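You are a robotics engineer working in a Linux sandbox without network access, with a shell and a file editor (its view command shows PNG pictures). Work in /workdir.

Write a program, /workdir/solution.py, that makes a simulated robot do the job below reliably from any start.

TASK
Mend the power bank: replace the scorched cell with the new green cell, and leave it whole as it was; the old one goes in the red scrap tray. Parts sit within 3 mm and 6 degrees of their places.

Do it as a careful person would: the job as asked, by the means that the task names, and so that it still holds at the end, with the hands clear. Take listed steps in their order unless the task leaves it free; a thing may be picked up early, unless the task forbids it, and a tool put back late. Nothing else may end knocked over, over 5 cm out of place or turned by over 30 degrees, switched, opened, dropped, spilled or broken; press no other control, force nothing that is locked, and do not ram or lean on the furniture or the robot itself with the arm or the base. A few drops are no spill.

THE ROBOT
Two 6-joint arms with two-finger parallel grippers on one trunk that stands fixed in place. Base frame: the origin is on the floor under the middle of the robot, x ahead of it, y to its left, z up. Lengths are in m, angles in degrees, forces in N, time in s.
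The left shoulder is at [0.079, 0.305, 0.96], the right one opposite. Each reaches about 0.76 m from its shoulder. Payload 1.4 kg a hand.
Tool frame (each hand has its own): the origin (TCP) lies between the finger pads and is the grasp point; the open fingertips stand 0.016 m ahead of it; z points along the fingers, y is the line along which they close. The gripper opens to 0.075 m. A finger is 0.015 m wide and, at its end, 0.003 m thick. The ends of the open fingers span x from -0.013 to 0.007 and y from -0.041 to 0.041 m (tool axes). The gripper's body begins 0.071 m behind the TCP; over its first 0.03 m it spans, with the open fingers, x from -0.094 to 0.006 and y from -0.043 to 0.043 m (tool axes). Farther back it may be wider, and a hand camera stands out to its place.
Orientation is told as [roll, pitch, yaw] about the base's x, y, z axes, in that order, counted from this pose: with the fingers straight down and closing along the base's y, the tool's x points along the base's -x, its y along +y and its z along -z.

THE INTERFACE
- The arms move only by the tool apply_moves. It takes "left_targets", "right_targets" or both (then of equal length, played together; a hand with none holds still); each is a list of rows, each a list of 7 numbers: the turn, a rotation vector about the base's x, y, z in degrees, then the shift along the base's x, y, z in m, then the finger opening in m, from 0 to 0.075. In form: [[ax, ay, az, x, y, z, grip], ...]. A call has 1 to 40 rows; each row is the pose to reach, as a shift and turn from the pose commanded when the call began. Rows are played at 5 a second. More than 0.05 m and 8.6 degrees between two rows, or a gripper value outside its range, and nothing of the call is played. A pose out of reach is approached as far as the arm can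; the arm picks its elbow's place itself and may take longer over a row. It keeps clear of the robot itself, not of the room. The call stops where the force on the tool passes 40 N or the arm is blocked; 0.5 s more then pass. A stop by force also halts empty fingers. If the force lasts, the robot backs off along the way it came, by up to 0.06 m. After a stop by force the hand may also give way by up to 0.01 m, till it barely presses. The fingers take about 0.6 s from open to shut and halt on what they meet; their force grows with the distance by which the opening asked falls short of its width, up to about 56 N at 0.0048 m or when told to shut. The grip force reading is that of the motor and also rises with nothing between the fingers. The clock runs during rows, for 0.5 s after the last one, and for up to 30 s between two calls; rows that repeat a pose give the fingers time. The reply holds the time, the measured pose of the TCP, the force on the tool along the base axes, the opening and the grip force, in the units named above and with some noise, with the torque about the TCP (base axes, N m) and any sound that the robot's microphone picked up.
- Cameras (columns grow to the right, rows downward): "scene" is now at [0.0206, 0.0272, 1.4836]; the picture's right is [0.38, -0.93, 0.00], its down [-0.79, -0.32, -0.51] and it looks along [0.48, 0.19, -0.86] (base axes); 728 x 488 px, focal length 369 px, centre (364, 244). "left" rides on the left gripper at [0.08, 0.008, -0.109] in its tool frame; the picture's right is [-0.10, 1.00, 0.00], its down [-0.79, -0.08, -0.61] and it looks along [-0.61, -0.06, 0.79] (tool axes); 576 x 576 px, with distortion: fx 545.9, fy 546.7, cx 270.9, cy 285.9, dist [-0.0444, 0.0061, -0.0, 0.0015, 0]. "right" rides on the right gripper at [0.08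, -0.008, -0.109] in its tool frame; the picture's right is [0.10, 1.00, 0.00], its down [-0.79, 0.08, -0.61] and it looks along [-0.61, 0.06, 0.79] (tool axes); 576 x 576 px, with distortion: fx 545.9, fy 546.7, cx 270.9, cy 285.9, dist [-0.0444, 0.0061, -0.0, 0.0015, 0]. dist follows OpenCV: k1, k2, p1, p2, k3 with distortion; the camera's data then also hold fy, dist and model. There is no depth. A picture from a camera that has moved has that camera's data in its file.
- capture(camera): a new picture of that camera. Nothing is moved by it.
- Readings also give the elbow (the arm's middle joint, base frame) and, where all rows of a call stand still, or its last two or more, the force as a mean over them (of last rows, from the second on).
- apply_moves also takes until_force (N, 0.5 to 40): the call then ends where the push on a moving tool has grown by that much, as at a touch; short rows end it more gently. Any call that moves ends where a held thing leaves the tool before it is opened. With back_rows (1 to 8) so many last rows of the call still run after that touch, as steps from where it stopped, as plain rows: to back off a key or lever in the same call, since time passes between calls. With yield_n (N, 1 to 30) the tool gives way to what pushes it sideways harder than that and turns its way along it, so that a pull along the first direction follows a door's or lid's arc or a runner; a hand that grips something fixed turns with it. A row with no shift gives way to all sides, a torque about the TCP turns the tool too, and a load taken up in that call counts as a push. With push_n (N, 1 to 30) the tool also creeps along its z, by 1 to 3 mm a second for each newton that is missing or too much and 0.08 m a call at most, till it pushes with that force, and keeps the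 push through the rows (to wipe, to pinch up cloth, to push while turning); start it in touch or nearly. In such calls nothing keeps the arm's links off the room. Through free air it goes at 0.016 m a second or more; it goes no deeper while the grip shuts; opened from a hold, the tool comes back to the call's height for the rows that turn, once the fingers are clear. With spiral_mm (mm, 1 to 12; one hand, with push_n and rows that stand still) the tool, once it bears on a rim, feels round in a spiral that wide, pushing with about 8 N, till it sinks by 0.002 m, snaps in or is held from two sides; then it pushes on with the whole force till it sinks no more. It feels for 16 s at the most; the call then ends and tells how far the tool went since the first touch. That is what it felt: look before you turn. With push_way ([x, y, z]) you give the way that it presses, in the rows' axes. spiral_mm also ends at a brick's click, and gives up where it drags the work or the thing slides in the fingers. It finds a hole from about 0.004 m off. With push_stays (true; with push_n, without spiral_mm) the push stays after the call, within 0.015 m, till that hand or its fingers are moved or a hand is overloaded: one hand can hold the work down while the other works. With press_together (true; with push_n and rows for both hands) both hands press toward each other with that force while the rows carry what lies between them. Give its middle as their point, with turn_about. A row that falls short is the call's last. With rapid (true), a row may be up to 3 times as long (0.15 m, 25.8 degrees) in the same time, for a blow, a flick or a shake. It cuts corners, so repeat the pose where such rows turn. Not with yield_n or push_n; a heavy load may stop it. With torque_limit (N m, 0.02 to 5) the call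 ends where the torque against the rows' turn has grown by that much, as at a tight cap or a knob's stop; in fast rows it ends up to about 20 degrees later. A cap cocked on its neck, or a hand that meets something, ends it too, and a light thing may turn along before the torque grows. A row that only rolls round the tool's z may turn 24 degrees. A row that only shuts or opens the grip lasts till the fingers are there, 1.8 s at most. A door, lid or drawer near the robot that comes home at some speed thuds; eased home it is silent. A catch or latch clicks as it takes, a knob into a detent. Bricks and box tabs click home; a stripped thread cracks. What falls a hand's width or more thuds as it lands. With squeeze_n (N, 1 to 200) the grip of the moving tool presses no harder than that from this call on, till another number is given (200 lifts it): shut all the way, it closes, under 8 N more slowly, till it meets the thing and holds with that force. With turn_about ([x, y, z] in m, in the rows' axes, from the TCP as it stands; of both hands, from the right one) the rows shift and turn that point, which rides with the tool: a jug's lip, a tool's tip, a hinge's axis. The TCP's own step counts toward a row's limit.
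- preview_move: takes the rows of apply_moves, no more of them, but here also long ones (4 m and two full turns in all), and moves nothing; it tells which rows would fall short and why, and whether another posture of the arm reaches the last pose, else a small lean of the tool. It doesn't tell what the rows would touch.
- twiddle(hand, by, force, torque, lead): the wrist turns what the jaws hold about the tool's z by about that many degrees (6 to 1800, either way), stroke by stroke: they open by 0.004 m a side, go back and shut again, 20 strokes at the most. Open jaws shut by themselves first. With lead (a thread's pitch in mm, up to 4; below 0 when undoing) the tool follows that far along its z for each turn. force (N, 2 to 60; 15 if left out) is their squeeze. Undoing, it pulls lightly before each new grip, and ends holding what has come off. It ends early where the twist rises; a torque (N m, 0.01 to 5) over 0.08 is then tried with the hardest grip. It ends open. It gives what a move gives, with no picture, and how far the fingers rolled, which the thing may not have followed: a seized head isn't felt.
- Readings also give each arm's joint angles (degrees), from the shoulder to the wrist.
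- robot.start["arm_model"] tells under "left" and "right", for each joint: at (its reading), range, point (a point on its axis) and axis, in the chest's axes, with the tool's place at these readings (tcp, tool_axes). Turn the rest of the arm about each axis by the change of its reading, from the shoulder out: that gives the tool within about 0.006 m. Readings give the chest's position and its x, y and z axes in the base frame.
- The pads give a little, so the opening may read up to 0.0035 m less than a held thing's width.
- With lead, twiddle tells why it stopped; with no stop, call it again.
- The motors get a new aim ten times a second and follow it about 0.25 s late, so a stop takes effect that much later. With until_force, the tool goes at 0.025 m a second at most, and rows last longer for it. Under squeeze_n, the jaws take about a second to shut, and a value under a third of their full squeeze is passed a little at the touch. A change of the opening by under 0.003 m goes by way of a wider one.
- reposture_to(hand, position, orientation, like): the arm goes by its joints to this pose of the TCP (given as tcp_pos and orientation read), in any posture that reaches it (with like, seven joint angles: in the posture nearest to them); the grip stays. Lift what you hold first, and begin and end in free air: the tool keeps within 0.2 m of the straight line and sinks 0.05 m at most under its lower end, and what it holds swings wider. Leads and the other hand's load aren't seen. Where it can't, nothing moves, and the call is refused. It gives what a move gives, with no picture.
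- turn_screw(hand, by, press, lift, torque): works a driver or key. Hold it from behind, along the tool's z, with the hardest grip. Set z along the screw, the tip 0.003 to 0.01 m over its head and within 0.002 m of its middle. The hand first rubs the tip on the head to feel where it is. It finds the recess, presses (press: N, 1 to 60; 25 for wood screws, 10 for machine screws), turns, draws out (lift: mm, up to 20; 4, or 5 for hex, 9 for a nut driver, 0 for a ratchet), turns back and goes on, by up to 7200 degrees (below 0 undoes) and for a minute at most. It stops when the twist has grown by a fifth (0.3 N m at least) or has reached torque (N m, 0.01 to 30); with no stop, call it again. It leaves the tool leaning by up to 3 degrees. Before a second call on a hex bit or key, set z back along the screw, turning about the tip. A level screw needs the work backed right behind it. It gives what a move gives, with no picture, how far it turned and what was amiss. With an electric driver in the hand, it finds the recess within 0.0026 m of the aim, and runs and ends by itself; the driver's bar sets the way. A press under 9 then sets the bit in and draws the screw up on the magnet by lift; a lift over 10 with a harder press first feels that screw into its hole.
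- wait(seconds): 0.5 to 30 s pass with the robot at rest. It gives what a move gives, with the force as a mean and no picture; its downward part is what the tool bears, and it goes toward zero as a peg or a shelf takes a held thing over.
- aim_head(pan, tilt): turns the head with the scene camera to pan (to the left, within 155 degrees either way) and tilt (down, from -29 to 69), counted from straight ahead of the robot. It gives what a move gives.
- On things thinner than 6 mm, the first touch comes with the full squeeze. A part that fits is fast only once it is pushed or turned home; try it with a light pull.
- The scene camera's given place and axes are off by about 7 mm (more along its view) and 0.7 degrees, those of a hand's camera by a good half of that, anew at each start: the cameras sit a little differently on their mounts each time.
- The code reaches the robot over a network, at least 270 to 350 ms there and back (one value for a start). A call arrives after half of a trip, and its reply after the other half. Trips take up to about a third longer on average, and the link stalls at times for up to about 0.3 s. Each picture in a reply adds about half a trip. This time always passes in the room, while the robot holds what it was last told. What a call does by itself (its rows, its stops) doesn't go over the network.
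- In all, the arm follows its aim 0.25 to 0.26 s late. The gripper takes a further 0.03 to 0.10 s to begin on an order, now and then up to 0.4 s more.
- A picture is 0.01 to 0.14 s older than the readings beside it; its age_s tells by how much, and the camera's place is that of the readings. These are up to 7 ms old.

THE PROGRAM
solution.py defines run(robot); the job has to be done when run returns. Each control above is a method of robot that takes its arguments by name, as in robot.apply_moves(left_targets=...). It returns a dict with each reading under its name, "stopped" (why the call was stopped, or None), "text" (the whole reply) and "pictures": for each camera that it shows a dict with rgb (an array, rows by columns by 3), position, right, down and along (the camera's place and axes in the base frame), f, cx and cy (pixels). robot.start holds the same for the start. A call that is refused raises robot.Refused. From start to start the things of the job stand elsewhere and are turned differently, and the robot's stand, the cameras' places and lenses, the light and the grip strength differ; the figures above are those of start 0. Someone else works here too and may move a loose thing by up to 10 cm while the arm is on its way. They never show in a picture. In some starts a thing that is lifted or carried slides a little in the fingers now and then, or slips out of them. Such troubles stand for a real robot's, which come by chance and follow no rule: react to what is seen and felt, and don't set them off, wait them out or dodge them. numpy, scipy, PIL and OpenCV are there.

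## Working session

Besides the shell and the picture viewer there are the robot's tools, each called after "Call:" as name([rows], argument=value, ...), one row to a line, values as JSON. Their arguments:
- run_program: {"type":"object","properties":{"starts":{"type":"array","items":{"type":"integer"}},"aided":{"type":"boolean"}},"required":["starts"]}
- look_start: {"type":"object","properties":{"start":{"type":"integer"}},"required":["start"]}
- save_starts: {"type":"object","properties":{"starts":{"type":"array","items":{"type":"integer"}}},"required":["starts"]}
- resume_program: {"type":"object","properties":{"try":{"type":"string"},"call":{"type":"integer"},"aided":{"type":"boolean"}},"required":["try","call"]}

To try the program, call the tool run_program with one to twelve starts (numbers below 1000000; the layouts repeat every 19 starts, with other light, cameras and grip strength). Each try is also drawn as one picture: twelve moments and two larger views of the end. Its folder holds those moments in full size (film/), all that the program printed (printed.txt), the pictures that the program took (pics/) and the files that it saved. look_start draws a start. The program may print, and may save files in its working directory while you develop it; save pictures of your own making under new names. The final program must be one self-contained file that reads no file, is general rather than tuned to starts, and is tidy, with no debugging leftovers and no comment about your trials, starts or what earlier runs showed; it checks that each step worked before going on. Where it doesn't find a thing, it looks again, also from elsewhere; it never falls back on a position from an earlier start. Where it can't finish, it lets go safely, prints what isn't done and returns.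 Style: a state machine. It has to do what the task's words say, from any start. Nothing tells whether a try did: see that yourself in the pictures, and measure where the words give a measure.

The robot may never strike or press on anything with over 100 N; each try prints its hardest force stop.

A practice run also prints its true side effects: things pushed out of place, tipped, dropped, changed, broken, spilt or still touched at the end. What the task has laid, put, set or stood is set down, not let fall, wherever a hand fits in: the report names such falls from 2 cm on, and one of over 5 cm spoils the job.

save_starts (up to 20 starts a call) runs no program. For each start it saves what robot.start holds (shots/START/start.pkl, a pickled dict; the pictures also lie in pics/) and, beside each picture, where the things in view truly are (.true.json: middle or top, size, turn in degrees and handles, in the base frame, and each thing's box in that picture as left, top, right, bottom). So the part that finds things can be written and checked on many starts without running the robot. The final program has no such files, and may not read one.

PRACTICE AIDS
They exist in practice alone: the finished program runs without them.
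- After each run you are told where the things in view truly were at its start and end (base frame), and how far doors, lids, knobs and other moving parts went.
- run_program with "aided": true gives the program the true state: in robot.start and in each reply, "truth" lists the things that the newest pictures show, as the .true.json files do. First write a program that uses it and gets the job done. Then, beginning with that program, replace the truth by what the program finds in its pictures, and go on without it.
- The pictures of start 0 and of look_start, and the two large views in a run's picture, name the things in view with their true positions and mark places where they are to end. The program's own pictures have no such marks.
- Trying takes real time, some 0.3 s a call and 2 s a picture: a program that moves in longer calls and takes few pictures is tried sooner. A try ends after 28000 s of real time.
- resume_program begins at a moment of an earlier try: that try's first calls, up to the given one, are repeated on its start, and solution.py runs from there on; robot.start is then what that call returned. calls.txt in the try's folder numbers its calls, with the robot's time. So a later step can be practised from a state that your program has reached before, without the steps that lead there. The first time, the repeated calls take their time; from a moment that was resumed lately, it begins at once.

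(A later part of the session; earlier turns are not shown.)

```bash
cd /workdir && cat src/10_geometry.py src/20_vision.py
```

```text
import functools
import itertools
import operator
from typing import NamedTuple

import cv2
import numpy as np
from scipy.linalg import block_diag
from scipy.ndimage import gaussian_filter1d, maximum_filter1d
from scipy.spatial import ConvexHull
from scipy.spatial.transform import Rotation

MM = 0.001
DEG = np.pi / 180
X, Y, Z = np.eye(3)
first = operator.itemgetter(0)


# ---------------------------------------------------------------------------
# Poses: 4 x 4 matrices. A twist is a rotation vector followed by a shift.
# ---------------------------------------------------------------------------

def pose(axes=np.eye(3), origin=(0, 0, 0)):
    matrix = np.eye(4)
    matrix[:3, :3], matrix[:3, 3] = axes, origin
    return matrix


def shift(x=0.0, y=0.0, z=0.0):
    return pose(origin=(x, y, z))


def turn(vector):
    return pose(cv2.Rodrigues(np.array(vector, float))[0])


def turn_about(point, vector):
    return shift(*point) @ turn(vector) @ shift(*-point)


def inv(matrix):
    return pose(matrix[:3, :3].T, -matrix[:3, :3].T @ matrix[:3, 3])


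def from_twist(twist):
    return shift(*twist[3:]) @ turn(twist[:3])


def to_twist(matrix):
    return np.r_[Rotation.from_matrix(matrix[:3, :3]).as_rotvec(), matrix[:3, 3]]


def carry(matrix, points):
    return np.asarray(points) @ matrix[:3, :3].T + matrix[:3, 3]


def unit(vectors):
    return vectors / (np.linalg.norm(vectors, axis=-1, keepdims=True) + 1e-12)


def adjoint(matrix):
    """Takes a small twist from the pose's own frame to its parent's."""
    axes = matrix[:3, :3]
    return np.block([[axes, np.zeros((3, 3))], [np.cross(matrix[:3, 3], axes.T).T, axes]])


def spread(degrees, millimetres):
    """Covariance of a twist, from its deviations (one number or three for each half)."""
    return np.diag(np.r_[np.ones(3) * degrees * DEG, np.ones(3) * millimetres * MM] ** 2)


def difference(one, two):
    """The turn about its own origin and the shift, both in the parent's axes, that take pose two to pose one."""
    return np.r_[Rotation.from_matrix(one[:3, :3] @ two[:3, :3].T).as_rotvec(), one[:3, 3] - two[:3, 3]]


def nudged(matrix, change):
    return pose(turn(change[:3])[:3, :3] @ matrix[:3, :3], matrix[:3, 3] + change[3:])
# ---------------------------------------------------------------------------
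# Shapes, and fitting their edges to a picture
# ---------------------------------------------------------------------------

BLUE, GREEN, ORANGE, RED, BLACK, GREY, TABLE, WHITE, METAL = range(9)
HUES = np.array([(35, 75, 150), (45, 130, 70), (205, 110, 35), (135, 38, 32)], np.float32)


def chroma(rgb):
    red, green, blue = np.moveaxis(rgb, -1, 0)
    return np.stack([(red - green) * 0.87, blue - (red + green) / 2], -1) / (red + green + blue + 20)[..., None]


class View:
    """An undistorted picture, with how much each pixel is like each hue."""

    def __init__(self, picture):
        self.focal = np.array([picture["f"], picture.get("fy", picture["f"])], float)
        self.centre = np.array([picture["cx"], picture["cy"]], float)
        self.pose = pose(Rotation.from_matrix(np.column_stack(
            [picture["right"], picture["down"], picture["along"]])).as_matrix(), picture["position"])
        self.rgb = np.asarray(picture["rgb"], np.float32)
        self.size = np.array(self.rgb.shape[1::-1])
        if picture.get("dist") is not None:
            lens = np.vstack([np.column_stack([np.diag(self.focal), self.centre]), Z])
            self.rgb = cv2.undistort(self.rgb, lens, np.array(picture["dist"], float))
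        tint, hues = chroma(cv2.GaussianBlur(self.rgb, (0, 0), 0.8)), chroma(HUES)
        self.tinge = tint @ hues.T / np.sum(hues ** 2, axis=1)
        purity = unit(tint) @ unit(hues).T
        self.like = np.float32(np.clip(2.4 * self.tinge - 0.6, 0, 1) * np.clip((purity - 0.8) / 0.12, 0, 1))

    def patches(self):
        """The pixels of each hue and, for black, those that are of none and much darker than what is round them."""
        red = cv2.GaussianBlur(self.rgb[..., 0], (0, 0), 0.8)
        ground = cv2.medianBlur(np.uint8(red), 2 * int(self.focal[0] / 5) + 1)
        dark = (red < 0.62 * ground) & (self.like[..., [BLUE, GREEN, RED]].max(axis=2) < 0.5)
        return [*np.moveaxis(self.like > 0.4, -1, 0), dark]

    def pixels(self, points):
        """Where points of the camera's frame appear."""
        return points[..., :2] / np.maximum(points[..., 2:], 1e-3) * self.focal + self.centre

    def shows(self, pixels, margin=3):
        return np.all((pixels >= margin) & (pixels < self.size - margin), axis=-1)


def sample(image, pixels):
    pixels = pixels.astype(np.float32)
    return cv2.remap(image, pixels[..., 0], pixels[..., 1], cv2.INTER_LINEAR, borderMode=cv2.BORDER_REPLICATE)


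class Solid(NamedTuple):
    """A convex body. Its edges are rounded by `bevel` and count by `trust` in a fit."""
    corners: np.ndarray
    paint: int
    bevel: float = 0.0
    trust: float = 1.0


def box(paint, size, heights, at=(0, 0), bevel=0.0, trust=1.0, radius=0.0):
    """An upright box, in millimetres, whose corners are rounded by `radius` as seen from above."""
    bend = [radius * (1 - np.array([np.cos(a), np.sin(a)])) for a in np.arange(4 if radius else 1) * 30 * DEG]
    corners = [(*(at + (np.divide(size, 2) - inset) * signs), z)
               for signs in itertools.product((-1, 1), repeat=2) for inset in bend for z in heights]
    return Solid(np.array(corners) * MM, paint, bevel * MM, trust)


def rod(paint, radius, heights, at=(0, 0), bevel=0.0, trust=1.0, order=(0, 1, 2)):
    sides = 24 if radius > 5 else 12
    radius *= 2 / (1 + np.cos(np.pi / sides))
    corners = [(at[0] + radius * np.cos(a), at[1] + radius * np.sin(a), z)
               for a in np.arange(sides) * 2 * np.pi / sides for z in heights]
    return Solid(np.array(corners)[:, order] * MM, paint, bevel * MM, trust)


def moved(solids, placed):
    return [solid._replace(corners=carry(placed, solid.corners)) for solid in solids]


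class Edges(NamedTuple):
    """Visible edge points of a shape: where they should appear, and how a twist moves them."""
    pixels: np.ndarray
    normals: np.ndarray
    slopes: np.ndarray
    weights: np.ndarray
    inner: np.ndarray
    outer: np.ndarray
    index: np.ndarray


class Shape:
    """A rigid thing made of solids, with points spread along their edges."""

    def __init__(self, *solids, spacing=2.5 * MM, creases=0.3):
        self.solids, self.creases = solids, creases
        planes, rows = [], []
        for number, solid in enumerate(solids):
            hull = ConvexHull(solid.corners)
            planes.append(np.unique(hull.equations.round(7), axis=0))
            for face, others in enumerate(hull.neighbors):
                for other in others[others > face]:
                    one, two = hull.equations[[face, other], :3]
                    if one @ two > 0.9999 or not solid.trust:
                        continue
                    ends = np.intersect1d(hull.simplices[face], hull.simplices[other])
                    start, end = solid.corners[ends]
                    count = int(np.ceil((np.linalg.norm(end - start) - 0.6 * MM) / spacing))
                    for share in (np.arange(count) + 0.5) / max(count, 1):
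                        rows.append((start + share * (end - start), (end - start) / count, one, two,
                                     solid.bevel * (one @ two < 0.5), solid.trust, number, (*ends, share)))
        self.planes = np.vstack(planes).astype(np.float32)
        self.first = np.cumsum([0] + [len(p) for p in planes[:-1]])
        self.corners = np.vstack([solid.corners for solid in solids])
        self.paints = np.array([solid.paint for solid in solids])
        (self.points, self.steps, self.one, self.two,
         self.bevel, self.trust, self.owner, self.source) = (np.array(column) for column in zip(*rows))

    def silhouette(self, view, placed, paints=range(METAL + 1)):
        """The pixels that the shape's solids of these paints cover."""
        mask = np.zeros(view.rgb.shape[:2], np.uint8)
        for solid in self.solids:
            if solid.paint in paints:
                corners = np.clip(view.pixels(carry(placed, solid.corners)), -5000, 5000)
                cv2.fillConvexPoly(mask, cv2.convexHull(corners.round().astype(np.int32)), 1)
        return mask

    def cast(self, placed, rays):
        """Depth and solid that the camera's rays meet first; `placed` is in the camera's frame."""
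        closing = (rays @ placed[:3, :3]).astype(np.float32) @ self.planes[:, :3].T + np.float32(1e-12)
        reach = -(self.planes @ inv(placed)[:, 3]).astype(np.float32) / closing
        enter = np.maximum.reduceat(np.where(closing < 0, reach, 0), self.first, axis=1)
        leave = np.minimum.reduceat(np.where(closing > 0, reach, 9), self.first, axis=1)
        depth = np.where(enter < leave, enter, 9)
        return depth.min(axis=1), depth.argmin(axis=1)

    def edges(self, view, placed, others):
        """The edge points that neither the shape itself nor the (shape, pose) `others` hide."""
        to_eye = unit(inv(placed)[:3, 3] - self.points)
        one, two = np.sum(self.one * to_eye, axis=1), np.sum(self.two * to_eye, axis=1)
        outline = one * two < 0
        crease = (np.minimum(one, two) > 0) & (np.sum(self.one * self.two, axis=1) < 0.5)
        middle = self.one + self.two
        outward = unit(np.cross(self.steps, to_eye))
        outward *= np.sign(np.sum(outward * middle, axis=1, keepdims=True) + 1e-9)
        points = self.points + self.bevel[:, None] * (np.where(outline[:, None], outward, unit(middle)) - middle)
        seen = carry(placed, points)
        index = np.flatnonzero((outline | crease) & view.shows(view.pixels(seen)) & (seen[:, 2] > 0.02))
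        points, seen, outward = points[index], seen[index], outward[index]
        pixels = view.pixels(seen)
        across = (outward @ placed[:3, :3].T)[:, :2]
        normals = unit(across)
        lengths = np.linalg.norm(view.pixels(seen + self.steps[index] @ placed[:3, :3].T) - pixels, axis=1)
        scale = view.focal[0] / seen[:, 2] / np.linalg.norm(across, axis=1)
        beside = (1.5 + 0.5 * self.bevel[index] * scale)[:, None] * normals
        rays = np.column_stack([(np.vstack([pixels - beside, pixels + beside]) - view.centre) / view.focal,
                                np.ones(2 * len(index))])
        depth, solid = self.cast(placed, rays)
        paint = np.where(depth < 9, self.paints[solid], TABLE)
        for shape, where in others:
            other_depth, other_solid = shape.cast(where, rays)
            nearer = other_depth < depth
            depth[nearer], solid[nearer], paint[nearer] = other_depth[nearer], -1, shape.paints[other_solid[nearer]]
        depth, solid, paint = depth.reshape(2, -1), solid.reshape(2, -1), paint.reshape(2, -1)
        keep = (solid[0] == self.owner[index]) & (depth[0] < 9) & (depth[1] > seen[:, 2] - 6 / scale)
        weights = self.trust[index] * np.minimum(lengths / 6, 1.5) * np.where(paint[0] == paint[1], self.creases, 1)
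        slopes = np.hstack([np.cross(points, outward), outward]) * scale[:, None]
        keep &= weights > 0
        return Edges(*(column[keep] for column in (pixels, normals, slopes, weights, paint[0], paint[1], index)))


def edge_evidence(view, edges, reach):
    """Across each edge point: how well each step in the picture suits it (0 to 1), and its exact offset."""
    offsets = np.arange(-reach - 3, reach + 4)
    line = edges.pixels[:, None] + offsets[:, None] * edges.normals[:, None]
    along = (edges.normals[:, ::-1] * (1, -1))[:, None]
    colour = np.mean([sample(view.rgb, line + k * along) for k in (-2, -1, 0, 1, 2)], axis=0)
    slope = gaussian_filter1d(colour ** 2, 0.9, axis=1, order=1)
    steep = np.linalg.norm(slope, axis=2)
    before, here, after = steep[:, 2:-4], steep[:, 3:-3], steep[:, 4:-2]
    peak = (here > before) & (here >= after) & view.shows(line[:, 3:-3], 2)
    exact = offsets[3:-3] + np.where(peak, 0.5 * (after - before) / (2 * here - before - after + 1e-6), 0)
    level = colour[:, 3:-3].mean(axis=2) + 1
    strength = here ** 2 / (here ** 2 + ((3 + 0.06 * level) * level) ** 2)

    like = sample(view.like, line)
    like = np.dstack([like] + [1 - like.max(axis=2)] * (METAL - BLACK) + [np.ones(like.shape[:2])])
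    rows = np.arange(len(line))
    inner, outer = like[rows, :, edges.inner], like[rows, :, edges.outer]
    inner_hue, outer_hue = (edges.inner < BLACK)[:, None], (edges.outer < BLACK)[:, None]
    change = np.maximum(inner_hue * (inner[:, :-6] - inner[:, 6:]), outer_hue * (outer[:, 6:] - outer[:, :-6]))
    both = np.minimum(inner[:, :-6], outer[:, 6:])
    brighter = np.sign(edges.outer - edges.inner) * (np.maximum(edges.inner, edges.outer) < METAL)
    ordered = 0.5 + 0.5 * brighter[:, None] * np.sign(slope[:, 3:-3].sum(axis=2))
    hued = (inner_hue | outer_hue) & (edges.inner != edges.outer)[:, None]
    suits = np.where(hued, np.clip(1.5 * change, 0, 1), both * ordered)
    return peak * strength * (0.15 + 0.85 * suits), exact


class Fit(NamedTuple):
    """A shape's pose in the camera's frame, what the picture alone tells of it, and how well it matches."""
    pose: np.ndarray
    information: np.ndarray
    gradient: np.ndarray
    match: float
    support: float


def search(edges, evidence, mean, covariance, draws):
    """The twist that lays most edges on evidence, by drawing ever more narrowly from the prior."""
    reach = evidence.shape[1] // 2
    chance = np.random.default_rng(0)
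    rows = chance.permutation(len(evidence))[:400]
    precision, root = np.linalg.inv(covariance), np.linalg.cholesky(covariance)
    slopes = edges.slopes[rows].T.astype(np.float32)
    stiffness = slopes @ slopes.T / len(rows)
    best = mean[None]
    for blur in np.geomspace(max(reach / 8, 1.5), 1.0, 4):
        table = gaussian_filter1d(maximum_filter1d(evidence[rows], 2 * int(blur) + 1, axis=1), blur, axis=1)
        table = np.pad(table * edges.weights[rows, None], ((0, 0), (1, 1))).astype(np.float32)
        twists = np.vstack([best, best[chance.integers(len(best), size=draws)]
                            + chance.standard_normal((draws, 6)) @ root.T])
        columns = np.clip(twists.astype(np.float32) @ slopes + reach + 1.5, 0, 2 * reach + 2).astype(np.int32)
        score = table[np.arange(len(rows)), columns].sum(axis=1) / edges.weights[rows].sum()
        score -= 0.002 * np.sum((twists - mean) @ precision * (twists - mean), axis=1)
        best = twists[np.argsort(-score)[:30]]
        root = np.linalg.cholesky(np.linalg.inv(2 * precision + 3 * stiffness / blur ** 2))
    return best[0]


def fit(view, shape, guess, covariance, others=()):
    """Lay the shape's edges on the picture's, from a guess with the given covariance (in the shape's frame)."""
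    placed, precision = guess, np.linalg.inv(covariance)
    for share, blur in ((1.0, 2.0), (0.3, 1.5), (0, 1.0), (0, 0.8)):
        edges = shape.edges(view, placed, others)
        if edges.weights.sum() < 3:
            return Fit(guess, np.zeros((6, 6)), np.zeros(6), 0.0, 0.0)
        back = to_twist(inv(placed) @ guess)
        doubt = np.sqrt(np.mean(np.sum(edges.slopes @ covariance * edges.slopes, axis=1)))
        evidence, exact = edge_evidence(view, edges, int(np.clip(3 * share * doubt, 5, 90)))
        twist = np.zeros(6)
        if share * doubt > 1.5:
            twist = search(edges, evidence, twist, covariance * share ** 2, 2500 if share == 1 else 800)
        for _ in range(8):
            miss = exact - (edges.slopes @ twist)[:, None]
            pull = evidence * np.exp(-0.5 * (miss / blur) ** 2)
            total = pull.sum(axis=1)
            weighted = edges.slopes.T * edges.weights * total / (total + 0.2) / 1.2 ** 2
            information = weighted @ edges.slopes
            gradient = weighted @ ((pull * miss).sum(axis=1) / (total + 1e-9))
            step = np.linalg.solve(information + precision, gradient + precision @ (back - twist))
            twist, gradient = twist + step, gradient - information @ step
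        placed = placed @ from_twist(twist)
    support = float(edges.weights @ np.minimum(total / (total + 0.2) * 1.2, 1))
    return Fit(placed, information, gradient, support / edges.weights.sum(), support)
```

```bash
cd /workdir && cat src/30_things.py
```

```text
# ---------------------------------------------------------------------------
# The things of the job. Sizes are in millimetres. Each thing's frame has its
# origin under its middle, x along its length and z up.
# ---------------------------------------------------------------------------

def both(build):
    return [solid for side in (-1, 1) for solid in build(side)]


def walls(solid, thickness):
    """The four sides of a rounded box."""
    reaches = [solid.corners @ side for side in (X, Y, -X, -Y)]
    return [solid._replace(corners=solid.corners[reach > reach.max() - thickness * MM]) for reach in reaches]


SOCKETS = (-31.5, -10.5, 10.5, 31.5)
VISE = [box(GREY, (138.4, 70.3), (-0.3, 14.9), bevel=1), box(BLUE, (115.3, 29.8), (14.9, 38), bevel=0.5),
        rod(METAL, 7.8, (-46.9, -37.6), (0, 21.1), bevel=0.3, order=(0, 2, 1)),
        rod(METAL, 2.5, (-37.6, -26), (0, 21.1), trust=0, order=(0, 2, 1)),
        *both(lambda k: [box(GREY, (24, 23), (-0.3, 6.3), (79.4 * k, 0), bevel=0.5),
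                         rod(METAL, 4.5, (6.3, 8.4), (81.9 * k, 0), bevel=0.5),
                         box(GREY, (79.1, 12.4), (14.9, 28.1), (0, 23.5 * k), bevel=1),
                         box(RED, (75.7, 2), (14.9, 27), (0, 16 * k))])]
RACK = [box(BLACK, (109.2, 23.7), (38, 45.2), bevel=0.3),
        *both(lambda k: [box(BLACK, (9.8, 16), (45.2, 85.7), (49 * k, 0), bevel=0.3),
                         rod(METAL, 1.9, (85.7, 102.2), (49 * k, 0), bevel=1)])]
COVER = [box(BLUE, (115.4, 29.7), (0, 78.2), bevel=1, radius=3.5),
         *both(lambda k: [box(BLACK, (13.2, 5.65), (78.2, 78.3), (27 * k, 0)),
                          box(WHITE, (56, 0.1), (45, 51), (0, 14.85 * k), trust=0)])]
BOARD = [box(BLACK, (108, 21.6), (0, 7.6), bevel=0.3), box(GREEN, (87.7, 21.1), (7.6, 9)),
         box(GREY, (9.6, 9.6), (9, 12.4), bevel=0.7),
         *both(lambda k: [rod(METAL, 2.7, (7.6, 7.65), (49 * k, 0)),
                          box(METAL, (14.2, 6.7), (9, 17), (27.1 * k, 0), trust=0),
                          box(WHITE, (14.2, 6.7), (17, 17.1), (27.1 * k, 0)),
                          box(BLACK, (12, 4.7), (17.1, 17.15), (27.1 * k, 0))])]
BRIDGE = [box(ORANGE, (108, 21.65), (0, 9), bevel=0.3), box(METAL, (80.2, 7.1), (9, 9.1)),
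          *[box(METAL, (8, 8), (-0.1, 0), (socket, 0)) for socket in SOCKETS],
          *both(lambda k: [rod(METAL, 2.7, heights, (49 * k, 0)) for heights in ((9, 9.05), (-0.05, 0))])]
TRAY = [box(RED, (114, 84), (0, 4), radius=8, trust=0), *walls(box(RED, (115, 85), (0, 24), bevel=1.5, radius=8), 4.1)]
TRAY_FLOOR = 4 * MM
UPRIGHT, OVERTURNED = np.eye(4), turn(X * np.pi)
ON_SIDES, ON_ENDS = (both(lambda k: [turn(axis * k * 90 * DEG)]) for axis in (X, Y))
OPEN = 0.075
FINGERS_DOWN = np.diag([-1.0, 1.0, -1.0, 1.0])
BACK_OFF = unit(np.array([0.3, 0, -1]))
ARM_PLATE = [box(BLACK, (240, 834), (870, 895), (47, 0))]
HAND_BODY = [box(BLACK, (100, 96), (-101, -62), (-44, 0)), box(BLACK, (40, 50), (-135, -95), (85, 0)),
             box(BLACK, (60, 30), (-135, -105), (35, 0)), box(BLACK, (64, 64), (-200, -101), (-44.5, 0)),
             box(BLACK, (100, 100), (-280, -200), (-44.5, 0))]


def cell_solids(paint):
    return [rod(paint, 8.93, (0, 65), bevel=1.7), rod(WHITE if paint == GREEN else BLACK, 7, (65, 65.05)),
            rod(METAL, 3.6, (65, 65.2))]


@functools.lru_cache(maxsize=None)
def hand_shape(side, gap):
    """The fingers in the tool's frame at an opening in millimetres, as their camera sees them."""
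    blade = [(6, -0.1, 16), (6, 2.8, 16), (-7.9, -0.1, 15), (-7.9, 2.8, 15), (6, 7.6, -11.2),
             (6, 3.8, -54), (6, 7.6, -54), (-67.7, 2.6, -56), (-67.7, 7.6, -56)]
    root = [(6, 7.6, -11.2), (6, 3, -11.2), (6, 24.9, -53.6), (6, 24.9, -62), (6, 5, -62),
            (-70, 8, -56), (-70, 20, -62), (-70, 8, -62)]
    slider = box(BLACK, (4, 59), (-81, -62.8), (3.6, (gap / 2 - 5.55) * (1 if side == "left" else -1)))
    return Shape(slider, *both(lambda k: [Solid(np.add(part, gap / 2 * Y) * (1, k, 1) * MM, BLACK)
                                          for part in (blade, root)]), creases=0)


def skin(solids, spacing=12 * MM):
    """Points all over the solids' faces."""
    points = [corner for solid in solids for corner in solid.corners]
    for solid in solids:
        for triangle in solid.corners[ConvexHull(solid.corners).simplices]:
            count = int(np.ptp(triangle, axis=0).max() / spacing) + 1
            points += [(i, j, count - i - j) @ triangle / count for i in range(count + 1) for j in range(count + 1 - i)]
    points = np.array(points)
    return points[np.unique((points / spacing * 2).round(), axis=0, return_index=True)[1]]


@functools.lru_cache(maxsize=None)
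def hand_skin(gap):
    """Points on the hand, and the room that each needs: the farther from the fingertips, the more."""
    points = skin([*hand_shape("left", gap).solids[1:], *HAND_BODY])
    return points, np.interp(-points[:, 2], (0, 0.06, 0.28), (0, 3 * MM, 10 * MM))


def box_distance(points, low, high):
    """How far points are from a box; below zero inside it."""
    beyond = np.maximum(low - points, points - high)
    return np.linalg.norm(np.maximum(beyond, 0), axis=-1) + np.minimum(beyond.max(axis=-1), 0)


class Thing:
    """A rigid thing and what is known of it. Its pose is in the vise's frame; None while it is lost."""

    def __init__(self, name, solids, hue, rests=(UPRIGHT,), creases=0.3):
        self.name, self.solids, self.hue, self.rests = name, solids, hue, rests
        self.shape = Shape(*solids, creases=creases)
        self.low, self.high = self.shape.corners.min(axis=0), self.shape.corners.max(axis=0)
        self.boxes = [np.array([bound(solid.corners, axis=0) for solid in solids]) for bound in (np.min, np.max)]
        self.middle = self.high[2] / 2 * Z
        self.painted = {paint: np.vstack([solid.corners for solid in solids if solid.paint == paint])
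                        for paint in {hue, solids[0].paint}}
        self.round, self.tall = self.high[0] < 0.01, self.high[2] > 0.03
        self.skin, self.pose, self.last_pose, self.hints = skin(solids), None, np.eye(4), []

    def lose(self, *hints):
        """Forget where it is, but for poses that are worth a look."""
        self.pose, self.last_pose, self.hints = None, self.pose, [self.pose, *hints]

    def distance(self, points):
        """How far points are from the box round the thing or, near it, from those round its solids."""
        points = carry(inv(self.pose), points)
        distance = box_distance(points, self.low, self.high)
        near = distance < 0.02
        distance[near] = box_distance(points[near][:, None], *self.boxes).min(axis=1, initial=0.02)
        return distance

    def heading(self, placed):
        """The direction on the table of its longer side."""
        side = placed[:, 2 if self.round or abs(placed[2, 0]) > 0.7 else 0]
        return np.arctan2(side[1], side[0])

    def grounded(self, turned):
        """The pose in which it rests on the table turned like that, with its middle over the origin."""
        placed = turned @ shift(*-self.middle)
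        return shift(z=-carry(placed, self.shape.corners)[:, 2].min()) @ placed

    def settled(self, placed):
        """The pose in which it comes to rest on the table from this one."""
        up = max([*placed[:3, :3].T, *-placed[:3, :3].T], key=lambda axis: axis[2])
        return shift(*carry(placed, self.middle)[:2]) @ self.grounded(turn(np.cross(up, Z)) @ pose(placed[:3, :3]))


class Grasp(NamedTuple):
    """A part's pose in the tool's frame, its width there, and whether it can leave and enter its seat like that."""
    hold: np.ndarray
    width: float
    cost: float
    seats: bool
    slack: float = 22 * MM

    @property
    def opening(self):
        return min(self.width + self.slack, OPEN)


class Shove(NamedTuple):
    """Moving a part that stays on the table: its axis that must be up, the tool's way and the part's last pose.

    All are seen from the part's first pose. The fingers may pinch it on the way, or close on a wall of it at the end.
    """
    up: np.ndarray
    way: list
    outcome: np.ndarray
    opening: float
    cost: float
    pinching: bool = False
    wall: float = 0.0

    @property
    def hold(self):
        return inv(self.way[0])

    def seen_from(self, frame):
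        return self._replace(up=self.up @ frame[:3, :3], way=inv(frame) @ self.way, outcome=inv(frame) @ self.outcome @ frame)


def pointing(heading, pitch):
    """The tool's turn with the camera behind and the fingers leaning forward from straight down."""
    return turn(Z * heading * DEG) @ turn(-Y * pitch * DEG) @ FINGERS_DOWN


def pinches(tip, width, pitches, best, side=UPRIGHT, cost=0.0, ahead=0.0):
    """Grasps that come against the z of `side` and close along its y, with the fingers' ends at `tip`."""
    def tool(heading, pitch):
        lean = shift(ahead * MM, 0, 7 * MM * abs(np.sin((pitch + 4) * DEG))) @ pointing(0, pitch)
        return shift(*np.multiply(tip, MM)) @ side @ turn(Z * heading * DEG) @ lean @ shift(1 * MM, 0, -15.5 * MM)

    return [Grasp(inv(tool(heading, pitch)), width * MM, cost + abs(pitch - best) / 8, side is UPRIGHT and -30 < pitch < 40)
            for heading in (0, 180) for pitch in pitches]


def scoops():
    """One finger reaches into the cover that lies on a face, and raises its upper wall until both can close on it."""
    rim, hinge = np.array([0, 12.65, 0]) * MM, np.array([0, -14.85, 78.2]) * MM
    for lean in (25, 33, 41):
        side, raised = turn(-X * (90 + lean) * DEG), turn_about(hinge, X * (90 - lean) * DEG)
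        step = carry(raised, rim) - rim + carry(side, (0, 33.4, 0)) * MM
        for grasp in pinches(rim / MM - carry(side, (0, 34.5, 18)), 0, (-10, 10, 30), 10, side, (41 - lean) ** 2 / 40):
            way = [shift(*step * share) @ inv(grasp.hold) for share in np.linspace(0, 1, 12)]
            yield Shove(Y, way, raised, OPEN, grasp.cost, wall=2.2 * MM)


def topples():
    """A fingertip tips a strip that stands on its edge back onto its underside."""
    side, hinge = turn(-X * 90 * DEG), np.array([0, -10.8, 0]) * MM
    for grasp in pinches((0, 5, 20), 0, (-20, 0, 20), 0, side):
        way = [shift(z=-push * MM) @ inv(grasp.hold) for push in range(0, 22, 2)]
        yield Shove(Y, way, turn_about(hinge, -X * 90 * DEG), 4 * MM, grasp.cost)


def somersaults(thickness):
    """The fingers lead one end of an overturned strip over the other, which they keep pressed on the table."""
    end, hinge = np.array([44, 0, 4]) * MM, np.array([-54, 0, 4.5]) * MM
    for grasp in pinches((44, 0, 7), 21.4, (-28, 28), 0, OVERTURNED):
        if grasp.hold[2, 0] < 0:
            way = [shift(*carry(turn_about(hinge, Y * tilt * DEG), end) - end)
                   @ shift(z=np.interp(tilt, (0, 50, 75, 135, 176), (0, thickness - 7, thickness + 2, thickness, 0)) * MM)
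                   @ turn_about(end, Y * min(tilt, 56) * DEG) @ inv(grasp.hold) for tilt in range(0, 178, 3)]
            yield Shove(-Z, way, turn_about(hinge, Y * np.pi), grasp.opening, grasp.cost, pinching=True)


def pushes(part, placed):
    """For each side of the part and some distances, the ways for the fingertips to push it along the table."""
    for quarter, distance in itertools.product(range(4), (0.03, 0.07, 0.12, 0.17)):
        frame = turn(-Z * (part.heading(placed) + quarter * 90 * DEG)) @ placed
        low, high = (bound(carry(frame, part.skin), axis=0) for bound in (np.min, np.max))
        ways = []
        for heading, pitch in itertools.product((0, 90, 180, 270), (-20, 0, 20, 35)):
            opening = 4 * MM if heading % 180 else (high[1] - low[1]) / 2
            hand = carry(pointing(heading, pitch), hand_skin(round(opening / MM))[0])
            lift, back = 3 * MM - hand[:, 2].min(), carry(pointing(heading, pitch), BACK_OFF)
            gap = 4 * MM + high[2] * max(back[0] / back[2], 0)
            touch = shift(low[0] - hand[hand[:, 2] + lift < high[2], 0].max(), (low[1] + high[1]) / 2, lift)
            way = [shift(x) @ touch @ pointing(heading, pitch)
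                   for x in np.r_[-gap:distance:6 * MM, distance, distance - gap]]
            cost = 5 + 10 * distance + 5 * bool(heading % 180) + abs(pitch - (20 if heading == 0 else 0)) / 10
            ways.append(Shove(Z, way, shift(distance), opening, cost).seen_from(frame))
        yield ways


class Part(Thing):
    """A part of the power bank. It is guided up to `guided` above its seat and can move sideways from `free` on."""

    def __init__(self, name, solids, hue, rests, grasps, turnovers, seat, guided, free, snaps=False):
        super().__init__(name, solids, hue, (UPRIGHT, OVERTURNED, *rests))
        self.grasps, self.seat, self.snaps = grasps, shift(*np.multiply(seat, MM)), snaps
        self.turnovers = [shove.seen_from(turn(Z * spin)) for shove in turnovers for spin in (0, np.pi)]
        self.guided, self.free = guided * MM, free * MM
        self.pose, self.seated = self.seat, True

    def twins(self, placed):
        """The poses that can't be told from this one and offer other grasps."""
        if not self.round:
            return [placed]
        if abs(placed[2, 2]) < 0.7:
            return [placed @ turn(Z * np.arctan2(placed[2, 1], placed[2, 0]))]
        square = placed @ turn(Z * np.arctan2(placed[0, 1], placed[0, 0]))
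        return [square @ turn(Z * spin * DEG) for spin in ([0] if self.rise(placed) else range(0, 360, 15))]

    def rise(self, placed):
        """How far it has to be lifted from this pose to get free of the bank."""
        offset = placed[:3, 3] - self.seat[:3, 3]
        return max(self.free - offset[2], 0) if np.linalg.norm(offset[:2]) < 0.012 else 0


def cover():
    grasps = (pinches((0, 0, 50), 29.7, range(-55, 56, 10), 15)
              + pinches((0, 0, 28), 29.7, (-55, -45, -35, -10, 15, 35, 45, 55), 15, OVERTURNED))
    return Part("cover", COVER, BLUE, ON_SIDES + ON_ENDS, grasps, scoops(), (0, 0, 38), guided=66, free=74, snaps=True)


def strip(name, solids, hue, level, snaps):
    """A flat part that slides down the two posts."""
    grasps = []
    for x in (0, -22, 22, -40, 40):
        grasps += [grasp._replace(seats=grasp.seats and abs(x) < 30)
                   for grasp in pinches((x, 0, 3), 21.4, range(-25, 46, 10), 5, cost=abs(x) / 5)]
        grasps += pinches((x, 0, 6), 21.4, (-20, 5, 30), 5, OVERTURNED, abs(x) / 5)
    for side in ON_SIDES:
        grasps += pinches((0, 0, 5), 10.5, (-20, 5, 30), 5, side)
    turnovers = [*topples(), *somersaults(max(solid.corners[:, 2].max() for solid in solids) / MM)]
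    return Part(name, solids, hue, ON_SIDES, grasps, turnovers, (0, 0, level), 102.2 - level, 102.2 - level, snaps)


def cell(name, paint, socket):
    flank, grasps = turn(Y * 90 * DEG), []
    for pitch in (5, 15, 25, 35):
        grasps += pinches((0, 0, 46 + pitch / 15), 17.5, [pitch], 15, ahead=pitch / 10 - 1.5)
    for height in (14, 32, 51):
        grasps += pinches((-5.5, 0, height), 17.5, (-35, -15, 10, 35), 10, flank, 3 + abs(height - 32) / 20)
    grasps += pinches((-5.5, 0, 32.6), 65, (-15, 10), 10, flank @ turn(Z * 90 * DEG), 6)
    return Part(name, cell_solids(paint), paint, ON_ENDS, grasps, [], (socket, 0, 20.6), guided=24.6, free=80)


def spot(view, camera, thing, paint, rests=(UPRIGHT,), others=(), allowed=lambda point: True):
    """Ways for the thing to rest on the plane z = 0 and cover a patch of a paint: (overlap, pose), best first."""
    def on_level(pixel, height):
        ray = camera[:3, :3] @ np.r_[(pixel - view.centre) / view.focal, 1]
        return (camera[:3, 3] + ray * (height - camera[2, 3]) / min(ray[2], -1e-3))[:2]

    def lay_over(patch, centre, rest):
        height = carry(rest, thing.middle)[2]
        placed = inv(camera) @ shift(*on_level(centre, height)) @ rest
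        if not 0.05 < placed[2, 3] < 1.3:
            return 0, None
        outline = view.pixels(carry(placed, thing.painted[paint]))
        corner = outline.min(axis=0).round()
        size = np.minimum(np.ptp(outline, axis=0).astype(int) + 2, 600)
        stencil = cv2.fillConvexPoly(np.zeros(size[::-1], np.float32),
                                     cv2.convexHull((outline - corner).round().astype(np.int32)), 1)
        if not 0.1 < patch.sum() / stencil.sum() < 2.5:
            return 0, None
        window = (tuple(size + size // 2 * 2), tuple(corner + (size - 1) / 2 + 1))
        shared, unseen = (cv2.matchTemplate(cv2.getRectSubPix(mask, *window), stencil, cv2.TM_CCORR)
                          for mask in (patch, hidden))
        _, overlap, _, offset = cv2.minMaxLoc(shared / (stencil.sum() - 0.85 * unseen + patch.sum() - shared))
        return overlap, shift(*on_level(centre + offset - size // 2, height)) @ rest

    patches = view.patches[paint].copy()
    hidden = np.zeros_like(patches)
    for shape, placed in others:
        hidden |= shape.silhouette(view, placed) > 0
        alike = shape.silhouette(view, placed, (BLUE, GREEN, BLACK, GREY) if paint == BLACK else (paint,))
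        patches &= cv2.dilate(alike, np.ones((5, 5))) == 0
    count, labels, boxes, centres = cv2.connectedComponentsWithStats(cv2.dilate(np.uint8(patches), np.ones((3, 3))))
    hidden = np.pad(np.float32(hidden & (labels == 0)), 1, constant_values=1)
    largest = [label for label in 1 + np.argsort(-boxes[1:count, cv2.CC_STAT_AREA])
               if allowed(on_level(centres[label], thing.middle[2]))]
    found = []
    for label, rest in itertools.product(largest[:12], rests):
        patch = np.pad(np.float32(labels == label), 1)
        yaws = [0] if thing.round and abs(rest[2, 2]) > 0.5 else range(0, 180, 15)
        found.append(max((lay_over(patch, centres[label], thing.grounded(turn(Z * yaw * DEG) @ rest)) for yaw in yaws),
                         key=first))
    return sorted((entry for entry in found if entry[0] > 0.2), key=first, reverse=True)
```

```bash
cd /workdir && cat src/40_arm.py src/55_planner.py
```

```text
# ---------------------------------------------------------------------------
# An arm: where its tool truly is, and how to get it somewhere
# ---------------------------------------------------------------------------

SQUEEZE = 35
FRICTION_LAG = np.array([0.11, 0.28, 0.14, 0.14, 0.2, 0.19]) * DEG
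BACKLASH = np.array([0.135, 0, 0, 0, 0, 0]) * DEG
REVERSAL = 0.14 * DEG
UNMODELLED = spread(0.25, 0.9)


class Trouble(Exception):
    """A step did not go as it should."""


class Sight(NamedTuple):
    """Where a hand's camera was seen to be at some joint angles."""
    joints: np.ndarray
    faults: np.ndarray
    camera: np.ndarray
    noise: np.ndarray


class Arm:
    """Poses are in the frame in which the robot's base stands at `base`.

    The difference between read and true poses is learnt from sights of the
    vise, as a Gaussian process over the joint angles.
    """

    def __init__(self, robot, side):
        self.robot, self.side, self.base = robot, side, np.eye(4)
        start = robot.start
        model = start["arm_model"][side]
        chest = pose(Rotation.from_matrix(np.transpose(start["chest axes"])).as_matrix(), start["chest position"])
        self.used = np.ptp(model["range"], axis=1) > 0
        self.zero = np.radians(model["at"])[self.used]
        self.limits = np.radians(model["range"])[self.used].T + np.array([[4], [-4]]) * DEG
        self.limits[0, 2] = 28 * DEG
        self.pivots = carry(chest, model["point"])[self.used]
        self.axes = unit(np.array(model["axis"])[self.used] @ chest[:3, :3].T)
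        self.tool = chest @ pose(Rotation.from_matrix(np.transpose(model["tool_axes"])).as_matrix(), model["tcp"])
        self.sights, self.grip = [], OPEN
        self.load = self.hold = self.first_hold = None
        self.motors, self.drag, self.heard = self.zero, np.zeros(6), ""
        self.note(start)
        self.command = self.motors
        self.mount = self.given_mount = inv(self.pose) @ View(start["pictures"][side]).pose
        self.mount_errors = []

    def forward(self, joints):
        """The tool's pose by the arm's model, and its twist for each joint."""
        link, pivots, axes = self.base, [], []
        for pivot, axis, angle in zip(self.pivots, self.axes, joints - self.zero):
            pivots.append(carry(link, pivot))
            axes.append(link[:3, :3] @ axis)
            swing = turn(axis * angle)
            swing[:3, 3] = pivot - swing[:3, :3] @ pivot
            link = link @ swing
        tool = link @ self.tool
        return tool, np.hstack([axes, np.cross(axes, tool[:3, 3] - pivots)]).T

    def solve(self, target, joints, limited=True):
        """Joint angles at which the model's tool is at the target, or None."""
        for _ in range(25):
            tool, twists = self.forward(joints)
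            miss = difference(target, tool)
            if np.abs(miss).max() < 2e-5:
                return joints
            step = np.linalg.solve(twists.T @ twists + 1e-6 * np.eye(6), twists.T @ miss)
            before, joints = joints, joints + step * min(1, 0.5 / np.abs(step).max())
            if limited:
                joints = np.clip(joints, *self.limits)
                if np.abs(joints - before).max() < 0.05 * min(np.abs(step).max(), 0.5):
                    break
        return None

    def faults(self, joints):
        """Twists of the tool from joint offsets, sag, a misplaced base and a misplaced wrist, at likely sizes."""
        tool, twists = self.forward(joints)
        wrist = turn(-twists[:3, 5] * joints[5])[:3, :3] @ tool[:3, :3]
        return np.column_stack([twists * np.array([0.7, 0.9, 1.2, 2.5, 2.5, 2.5]) * DEG, twists * twists[5] * 2 * DEG,
                                np.r_[Z, np.cross(Z, tool[:3, 3])] * 2 * DEG,
                                np.vstack([np.zeros((3, 6)), np.hstack([10 * np.eye(3), 1.5 * wrist])]) * MM])

    def kinship(self, joints, others):
        """Covariance between the error at these joint angles and the errors of the sights."""
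        apart = (joints - [other.joints for other in others]) / np.radians([30, 30, 30, 30, 30, 60])
        near = np.exp(-0.5 * np.sum(apart ** 2, axis=1))
        return self.faults(joints) @ np.vstack([other.faults for other in others]).T + np.kron(near, UNMODELLED)

    def error(self, joints):
        """The likeliest change from the model's tool pose to the true one."""
        return self.kinship(joints, self.sights) @ self.weights if self.sights else np.zeros(6)

    def doubt(self, placed):
        """Covariance, in the frame of `placed`, of where it seems to be from the hand."""
        faults = self.faults(self.joints)
        covariance = faults @ faults.T + UNMODELLED + spread(0.1, 0.3)
        if self.sights:
            shared = self.kinship(self.joints, self.sights)
            covariance -= shared @ self.precision @ shared.T
        change = adjoint(inv(placed) @ shift(*self.pose[:3, 3]))
        return change @ covariance @ change.T

    def learn(self, camera, covariance):
        """Add a measured pose of the hand's camera; older ones count for less and less."""
        self.sights = [sight._replace(noise=sight.noise + spread(0.02, 0.08)) for sight in self.sights]
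        self.sights.append(Sight(self.joints, self.faults(self.joints), camera, covariance + spread(0.05, 0.15)))
        del self.sights[8:-50]
        self.precision = np.linalg.inv(np.vstack([self.kinship(sight.joints, self.sights) for sight in self.sights])
                                       + block_diag(*[sight.noise for sight in self.sights]))
        if self.mount_errors:
            self.mount = from_twist(np.median(self.mount_errors, axis=0)) @ self.given_mount
        self.weights = self.precision @ np.concatenate(
            [difference(sight.camera @ inv(self.mount), self.forward(sight.joints)[0]) for sight in self.sights])
        self.update_pose()

    def pose_at(self, joints):
        return nudged(self.forward(joints)[0], self.error(joints))

    def update_pose(self):
        self.pose = self.pose_at(self.joints)
        if self.load:
            self.load.pose = self.pose @ self.hold

    def correct_depth(self, rise):
        """Touch has shown the load to be that much higher: move it along the camera's line of sight."""
        sight = self.hold[:3, 3] - self.mount[:3, 3]
        self.hold = self.first_hold = shift(*sight * rise / (self.pose[2, :3] @ sight)) @ self.hold
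        self.update_pose()

    def joints_for(self, target, joints=np.radians([0, 20, 100, 45, 90, 0]), rounds=3):
        """Joint angles that truly put the tool at the target, or None if it is out of reach."""
        for _ in range(rounds):
            joints = self.solve(nudged(target, -self.error(joints)), joints)
            if joints is None:
                break
        return joints

    def note(self, reply):
        """Take in a reply's readings; the tool's pose and the joint angles refine each other."""
        side = self.side
        axes = Rotation.from_euler("xyz", reply[side + "_orientation"], degrees=True).as_matrix()
        read = self.base @ pose(axes, reply[side + "_tcp_pos"]) @ FINGERS_DOWN
        angles = np.radians(reply[side + "_joint angles"])[self.used]
        tool, twists = self.forward(angles)
        gain = twists.T @ np.linalg.inv(twists @ twists.T + spread(0.03, 0.05) / (0.03 * DEG) ** 2)
        motors = angles + gain @ difference(read, tool)
        self.drag = np.clip(self.drag + (motors - self.motors) / REVERSAL, -1, 1)
        self.motors, self.joints = motors, motors - BACKLASH * self.drag
        self.gap = reply[side + "_finger_gap"]
        self.heard += "".join(line for line in reply["text"].splitlines() if "heard" in line)
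        self.update_pose()

    def play(self, path, touching=False):
        """Go through joint angles, leading each joint by what friction will hold it back."""
        for begin in range(0, len(path), 40):
            commands, drag, last = [], self.drag, self.joints
            for joints in path[begin:begin + 40]:
                drag, last = np.clip(drag + (joints - last) / REVERSAL, -1, 1), joints
                commands.append(joints + (BACKLASH + FRICTION_LAG) * drag)
            self.send(commands)
            if not touching:
                self.command = (self.command + self.motors + FRICTION_LAG * self.drag) / 2

    def send(self, commands, **options):
        origin, *tools = (inv(self.base) @ self.forward(joints)[0] for joints in (self.command, *commands))
        rows = [[*(difference(tool, origin) / (DEG, DEG, DEG, 1, 1, 1)).tolist(), float(self.grip)] for tool in tools]
        reply = self.robot.apply_moves(**{self.side + "_targets": rows}, **options)
        self.note(reply)
        self.command = self.motors if reply["stopped"] else commands[-1]
        trace("move", self, reply, len(rows))
        if reply["stopped"]:
            raise Trouble(f"the {self.side} arm was {reply['stopped']}")

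    def follow(self, tools, touching=False):
        path = [self.joints]
        for tool in tools:
            path.append(self.joints_for(tool, path[-1]))
            if path[-1] is None:
                raise Trouble(f"the way is out of the {self.side} arm's reach")
        self.play(path[1:] + path[-1:], touching)

    def sweep(self, corners, step):
        """Joint angles on the way that turns all joints evenly from each of the postures to the next."""
        path = []
        for start, end in zip(corners, corners[1:]):
            speeds = [(self.forward(joints)[1] @ (end - start)).reshape(2, 3) for joints in np.linspace(start, end, 3)]
            count = int((np.linalg.norm(speeds, axis=2) / (6 * DEG, step)).max()) + 2
            path += list(np.linspace(start, end, count))
        return path

    def glide(self, target, step=0.015, touching=False):
        """Go straight to the target, that far in each row."""
        way = difference(target, self.pose)
        count = int(max(np.linalg.norm(way[3:]) / step, np.linalg.norm(way[:3]) / (5 * DEG))) + 1
        self.follow([nudged(self.pose, way * share) for share in np.arange(1, count + 1) / count], touching)

    def settle(self, target, within, step=0.015):
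        """Glide to the target and correct until the tool is about that near it."""
        for count in range(6):
            self.glide(target, step)
            miss = np.linalg.norm(difference(target, self.pose) * (0.05, 0.05, 0.05, 1, 1, 1))
            if miss < within + count * 0.1 * MM:
                return
            if miss > 6 * MM and count >= 2:
                raise Trouble(f"something holds the {self.side} arm back")

        """Work the fingers with the joints slack, so that the jolt doesn't move them on."""
        self.grip = opening
        self.send([self.motors] * 5, squeeze_n=SQUEEZE)
# ---------------------------------------------------------------------------
# Choosing grasps, places and ways
# ---------------------------------------------------------------------------

MARGIN = 18 * MM


class Plan(NamedTuple):
    """Which arm moves the part by which grasp or shove, from which pose and to which."""
    cost: float
    arm: Arm
    grasp: object
    source: np.ndarray
    goal: np.ndarray = None
    stopover: bool = False


def backed(tool, distance):
    """The tool drawn back so that what was between the fingers stays in its camera's view."""
    return tool @ shift(*BACK_OFF * distance)


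class Planner:
    def __init__(self, bench):
        self.bench = bench

    def room(self, tool, opening, *but):
        points, needs = hand_skin(round(opening / MM))
        points = carry(tool, points)
        table = np.where((needs > 0) | (points[:, 2] < -3 * MM), points[:, 2], 1)
        return (np.minimum(self.bench.clearance(points, *but), table) - needs).min()

    def strain(self, arm, tools, opening, *but):
        """A cost for getting near things and joint limits at the tool poses; infinite if one can't be taken."""
        postures, room = [], 1
        for tool in tools:
            room = min(room, self.room(tool, opening, *but))
            postures.append(arm.joints_for(tool, *postures[-1:], rounds=1) if room > 0 else None)
            if postures[-1] is None:
                return np.inf
        slack = np.abs(np.array(postures)[:, None] - arm.limits).min() / (12 * DEG)
        return 12 * max(1 - room / MARGIN, 0) ** 2 + 5 * max(1 - slack, 0) ** 2 + 1.5 * (not arm.sights)

    def effort(self, arm, part, grasp, placed):
        """The strain of taking the part up from that pose, or of putting it down there."""
        tool, rise = placed @ inv(grasp.hold), part.rise(placed)
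        if rise and not grasp.seats or tool[2, 2] > -0.4:
            return np.inf
        return self.strain(arm, [tool, shift(z=rise + 0.025) @ tool, backed(tool, 0.05)], grasp.opening, part)

    def parking_places(self, part, turns, count):
        """(cost, pose) of places on the bare table for each of the turns, with room around them for the hand."""
        bench, tall = self.bench, part.tall
        wanted = {bench.new: 0.09 if tall else 0.06, bench.tray: 0.06 if tall else 0.035}
        crowding = np.max([1 - depth_within(bench.bare) / 0.04] + [
            1 - thing.distance(GRID + 0.01 * Z) / wanted.get(thing, 0.07 if tall else 0.035)
            for thing in bench.things(part)], axis=0)
        places = []
        for rest in map(part.grounded, turns):
            footprint = np.zeros((41, 41), np.uint8)
            corners = carry(rest, part.shape.corners)[:, 1::-1] / GRID_STEP + 20
            worst = cv2.dilate(crowding, cv2.fillConvexPoly(footprint, cv2.convexHull(np.int32(corners.round())), 1))
            costs = np.where(worst > 0.7, np.inf, 10 * np.maximum(worst, 0) ** 2 + 8 * np.linalg.norm(GRID, axis=2))
            places += [(cost, shift(*point) @ rest) for cost, point in cheapest(costs, count, 0.12 / np.sqrt(count))]
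        return places

    def tray_places(self, part):
        tray, places = self.bench.tray, []
        for x, y, heading in itertools.product((0, -0.025, 0.025), (0, -0.018, 0.018), range(0, 360, 20)):
            for cost, rest in ((0, UPRIGHT), (6, ON_ENDS[0])):
                placed = tray.pose @ shift(x, y, TRAY_FLOOR) @ part.grounded(turn(Z * heading * DEG) @ rest)
                if tray.distance(carry(shift(z=0.01) @ placed, part.skin)).min() > 8 * MM:
                    places.append((cost + 40 * abs(x) + 80 * abs(y), placed))
        return places

    def picks(self, part, placed):
        """The ways to take the part up from that pose; where room is short, with the fingers barely open."""
        picks = []
        for slack, risk in ((22 * MM, 0), (8 * MM, 5)):
            if all(pick.cost > 12 for pick in picks):
                for arm, grasp, source in itertools.product(self.bench.arms, part.grasps, part.twins(placed)):
                    grasp = grasp._replace(slack=slack)
                    cost = grasp.cost + risk + self.effort(arm, part, grasp, source)
                    picks += [Plan(cost, arm, grasp, source)] if cost < np.inf else []
        return picks

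    def plan(self, part, picks, places):
        """The cheapest way from one of the picks to one of the (cost, pose) places, or None."""
        best, least = None, np.inf
        for pick in sorted(picks, key=first):
            for place_cost, goal in sorted(places, key=first):
                if pick.cost + place_cost >= least:
                    break
                cost = pick.cost + place_cost + 0.7 * np.linalg.norm(difference(goal, pick.source)[:3])
                if cost < least:
                    cost += self.effort(pick.arm, part, pick.grasp, goal)
                    if cost < least:
                        best, least = pick._replace(cost=cost, goal=goal), cost
        return best

    def stopovers(self, part, places):
        """(cost, pose) of places on the table from which new grasps take the part on to one of the places."""
        hands, known = list(itertools.product(self.bench.arms, part.grasps)), {}

        def efforts(placed):
            key = tuple(placed.round(4).flat)
            if key not in known:
                known[key] = np.array([self.effort(arm, part, grasp, placed) for arm, grasp in hands])
            return known[key]

        stops = self.parking_places(part, [turn(Z * yaw * DEG) @ rest for rest in part.rests for yaw in range(0, 360, 30)], 4)
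        arriving = np.array([efforts(placed) for _, placed in stops])
        leaving = np.array([cost + np.min([efforts(twin) for twin in part.twins(placed)], axis=0) for cost, placed in stops])
        leaving += [8 + grasp.cost for arm, grasp in hands]
        onward = np.full(len(hands), np.inf)
        for cost, placed in sorted(places, key=first)[:60]:
            onward = np.minimum(onward, cost + efforts(placed))
        costs = [min((30 + cost + plan.cost for plan in self.turnovers(part, placed)), default=np.inf)
                 if ways.min() < np.inf else np.inf for (cost, placed), ways in zip(stops, arriving)]
        for _ in range(4):
            costs = np.minimum(costs, (leaving + onward).min(axis=1))
            onward = np.minimum(onward, (arriving + costs[:, None]).min(axis=0))
        return [(cost, placed) for cost, (_, placed) in zip(costs, stops)]

    def shoves(self, part, placed, shoves):
        """Plans for those of the shoves that leave the part on the table and don't run it into anything."""
        bench, plans = self.bench, []
        for shove in shoves:
            goal = placed @ shove.outcome
            rooms = [bench.clearance(points, part).min()
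                     for points in np.linspace(carry(placed, part.skin), carry(goal, part.skin), 6)]
            free = min(rooms) > min(rooms[0], 8 * MM) - 3 * MM and bench.bare[grid_index(carry(goal, part.middle))]
            if free or shove.wall:
                tools = placed @ shove.way[np.linspace(0, len(shove.way) - 2, 5).astype(int)]
                tools = [backed(tools[0], 0.05), *tools, backed(tools[-1], 0.05)]
                plans += [Plan(shove.cost + 10 * (not free) + self.strain(arm, tools, shove.opening, part),
                               arm, shove, placed, goal) for arm in bench.arms]
        return [plan for plan in plans if plan.cost < np.inf]

    def turnovers(self, part, placed):
        return self.shoves(part, placed, [shove for shove in part.turnovers
                                          if placed[2, :3] @ shove.up > (0.85 if shove.wall else 0.98)])

    def push(self, part):
        """The first of the pushes that get the part to where it can be turned over or taken up, or None."""
        queue, best = [(0, part.pose, None)], (np.inf, None)
        for _ in range(25):
            if not queue or queue[0][0] >= best[0]:
                break
            cost, placed, start = queue.pop(0)
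            for plan in self.turnovers(part, placed) + self.picks(part, placed) if start else []:
                best = min(best, (cost + plan.cost, start), key=first)
            if cost + 10 < best[0]:
                for ways in pushes(part, placed):
                    queue += [(cost + plan.cost, part.settled(plan.goal), start or plan)
                              for plan in sorted(self.shoves(part, placed, ways), key=first)[:1]]
                queue.sort(key=first)
        return best[1]

    def vantage(self, arm, point, distance, heading):
        """(cost, tool pose) from which the open hand's camera sees the point, about along the heading."""
        best = np.inf, None
        for swing, pitch in itertools.product(sorted(range(-160, 181, 20), key=abs), (15, 25, 5, 35, -10, 45, -25)):
            cost = abs(swing) / 15 + abs(pitch - 15) / 8
            if cost < best[0]:
                tool = backed(shift(*point) @ pointing(heading + swing, pitch), distance)
                sight = self.bench.clearance(np.linspace(point, (tool @ arm.mount)[:3, 3], 30))
                cost += 15 * np.any(sight[np.argmax(sight > 5 * MM):] < 0) + self.strain(arm, [tool], OPEN)
                best = min(best, (cost, tool), key=first)
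        return best

    def travel(self, arm, goal):
        """Go to the joint angles by the lowest way that keeps the hand and its load clear of everything."""
        def room_at(joints):
            tool = arm.pose_at(joints)
            room = self.room(tool, arm.gap if arm.load else max(arm.gap, arm.grip), arm.load)
            if not arm.load:
                return room
            points = carry(tool @ arm.hold, arm.load.skin)
            return min(room, self.bench.clearance(points, arm.load).min(), points[:, 2].min())

        def raised(joints, level):
            tool = arm.forward(joints)[0]
            higher = arm.solve(shift(z=max(level - tool[2, 3], 0)) @ tool, joints, limited=False)
            return joints if higher is None else np.clip(higher, *arm.limits)

        if goal is None:
            raise Trouble(f"a place is out of the {arm.side} arm's reach")
        lowest, best = min(arm.forward(joints)[0][2, 3] for joints in (arm.joints, goal)), (np.inf,)
        for rise in (0, 0.02, 0.04, 0.06, 0.09, 0.12, 0.16, 0.2, 0.26):
            if rise < best[0]:
                corners = [arm.joints, raised(arm.joints, lowest + rise), raised(goal, lowest + rise), goal]
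                rooms = np.array([room_at(joints) for joints in arm.sweep(corners, 0.012)])
                cost = rise + np.sum(np.maximum(1 - rooms / MARGIN, 0) ** 3)
                best = min(best, (cost, corners, rooms), key=first)
        _, corners, rooms = best
        trace("note", "travel", arm.side, best[0], rooms[[0, rooms.argmin(), -1]] / MM)
        if rooms.min() < min(rooms[0], rooms[-1], 0) - 2 * MM:
            raise Trouble(f"there is no clear way for the {arm.side} arm")
        arm.play(arm.sweep(corners, 0.016 if arm.load else 0.025) + [goal])

    def go(self, arm, tool):
        self.travel(arm, arm.joints_for(tool))

    def withdraw(self, arm):
        """Fold the arm up and turn it outward, clear of the bench and of the head's view."""
        toward = inv(arm.base)[:3, 3] - arm.pivots[0]
        heading = np.arctan2(toward[1], toward[0]) + (50 if arm.side == "left" else -50) * DEG
        rest = np.r_[heading * arm.axes[0, 2], np.radians([-8, 104, 76, 90, 0])]
        if np.abs(arm.joints - rest).max() > 3 * DEG:
            self.travel(arm, rest)
```

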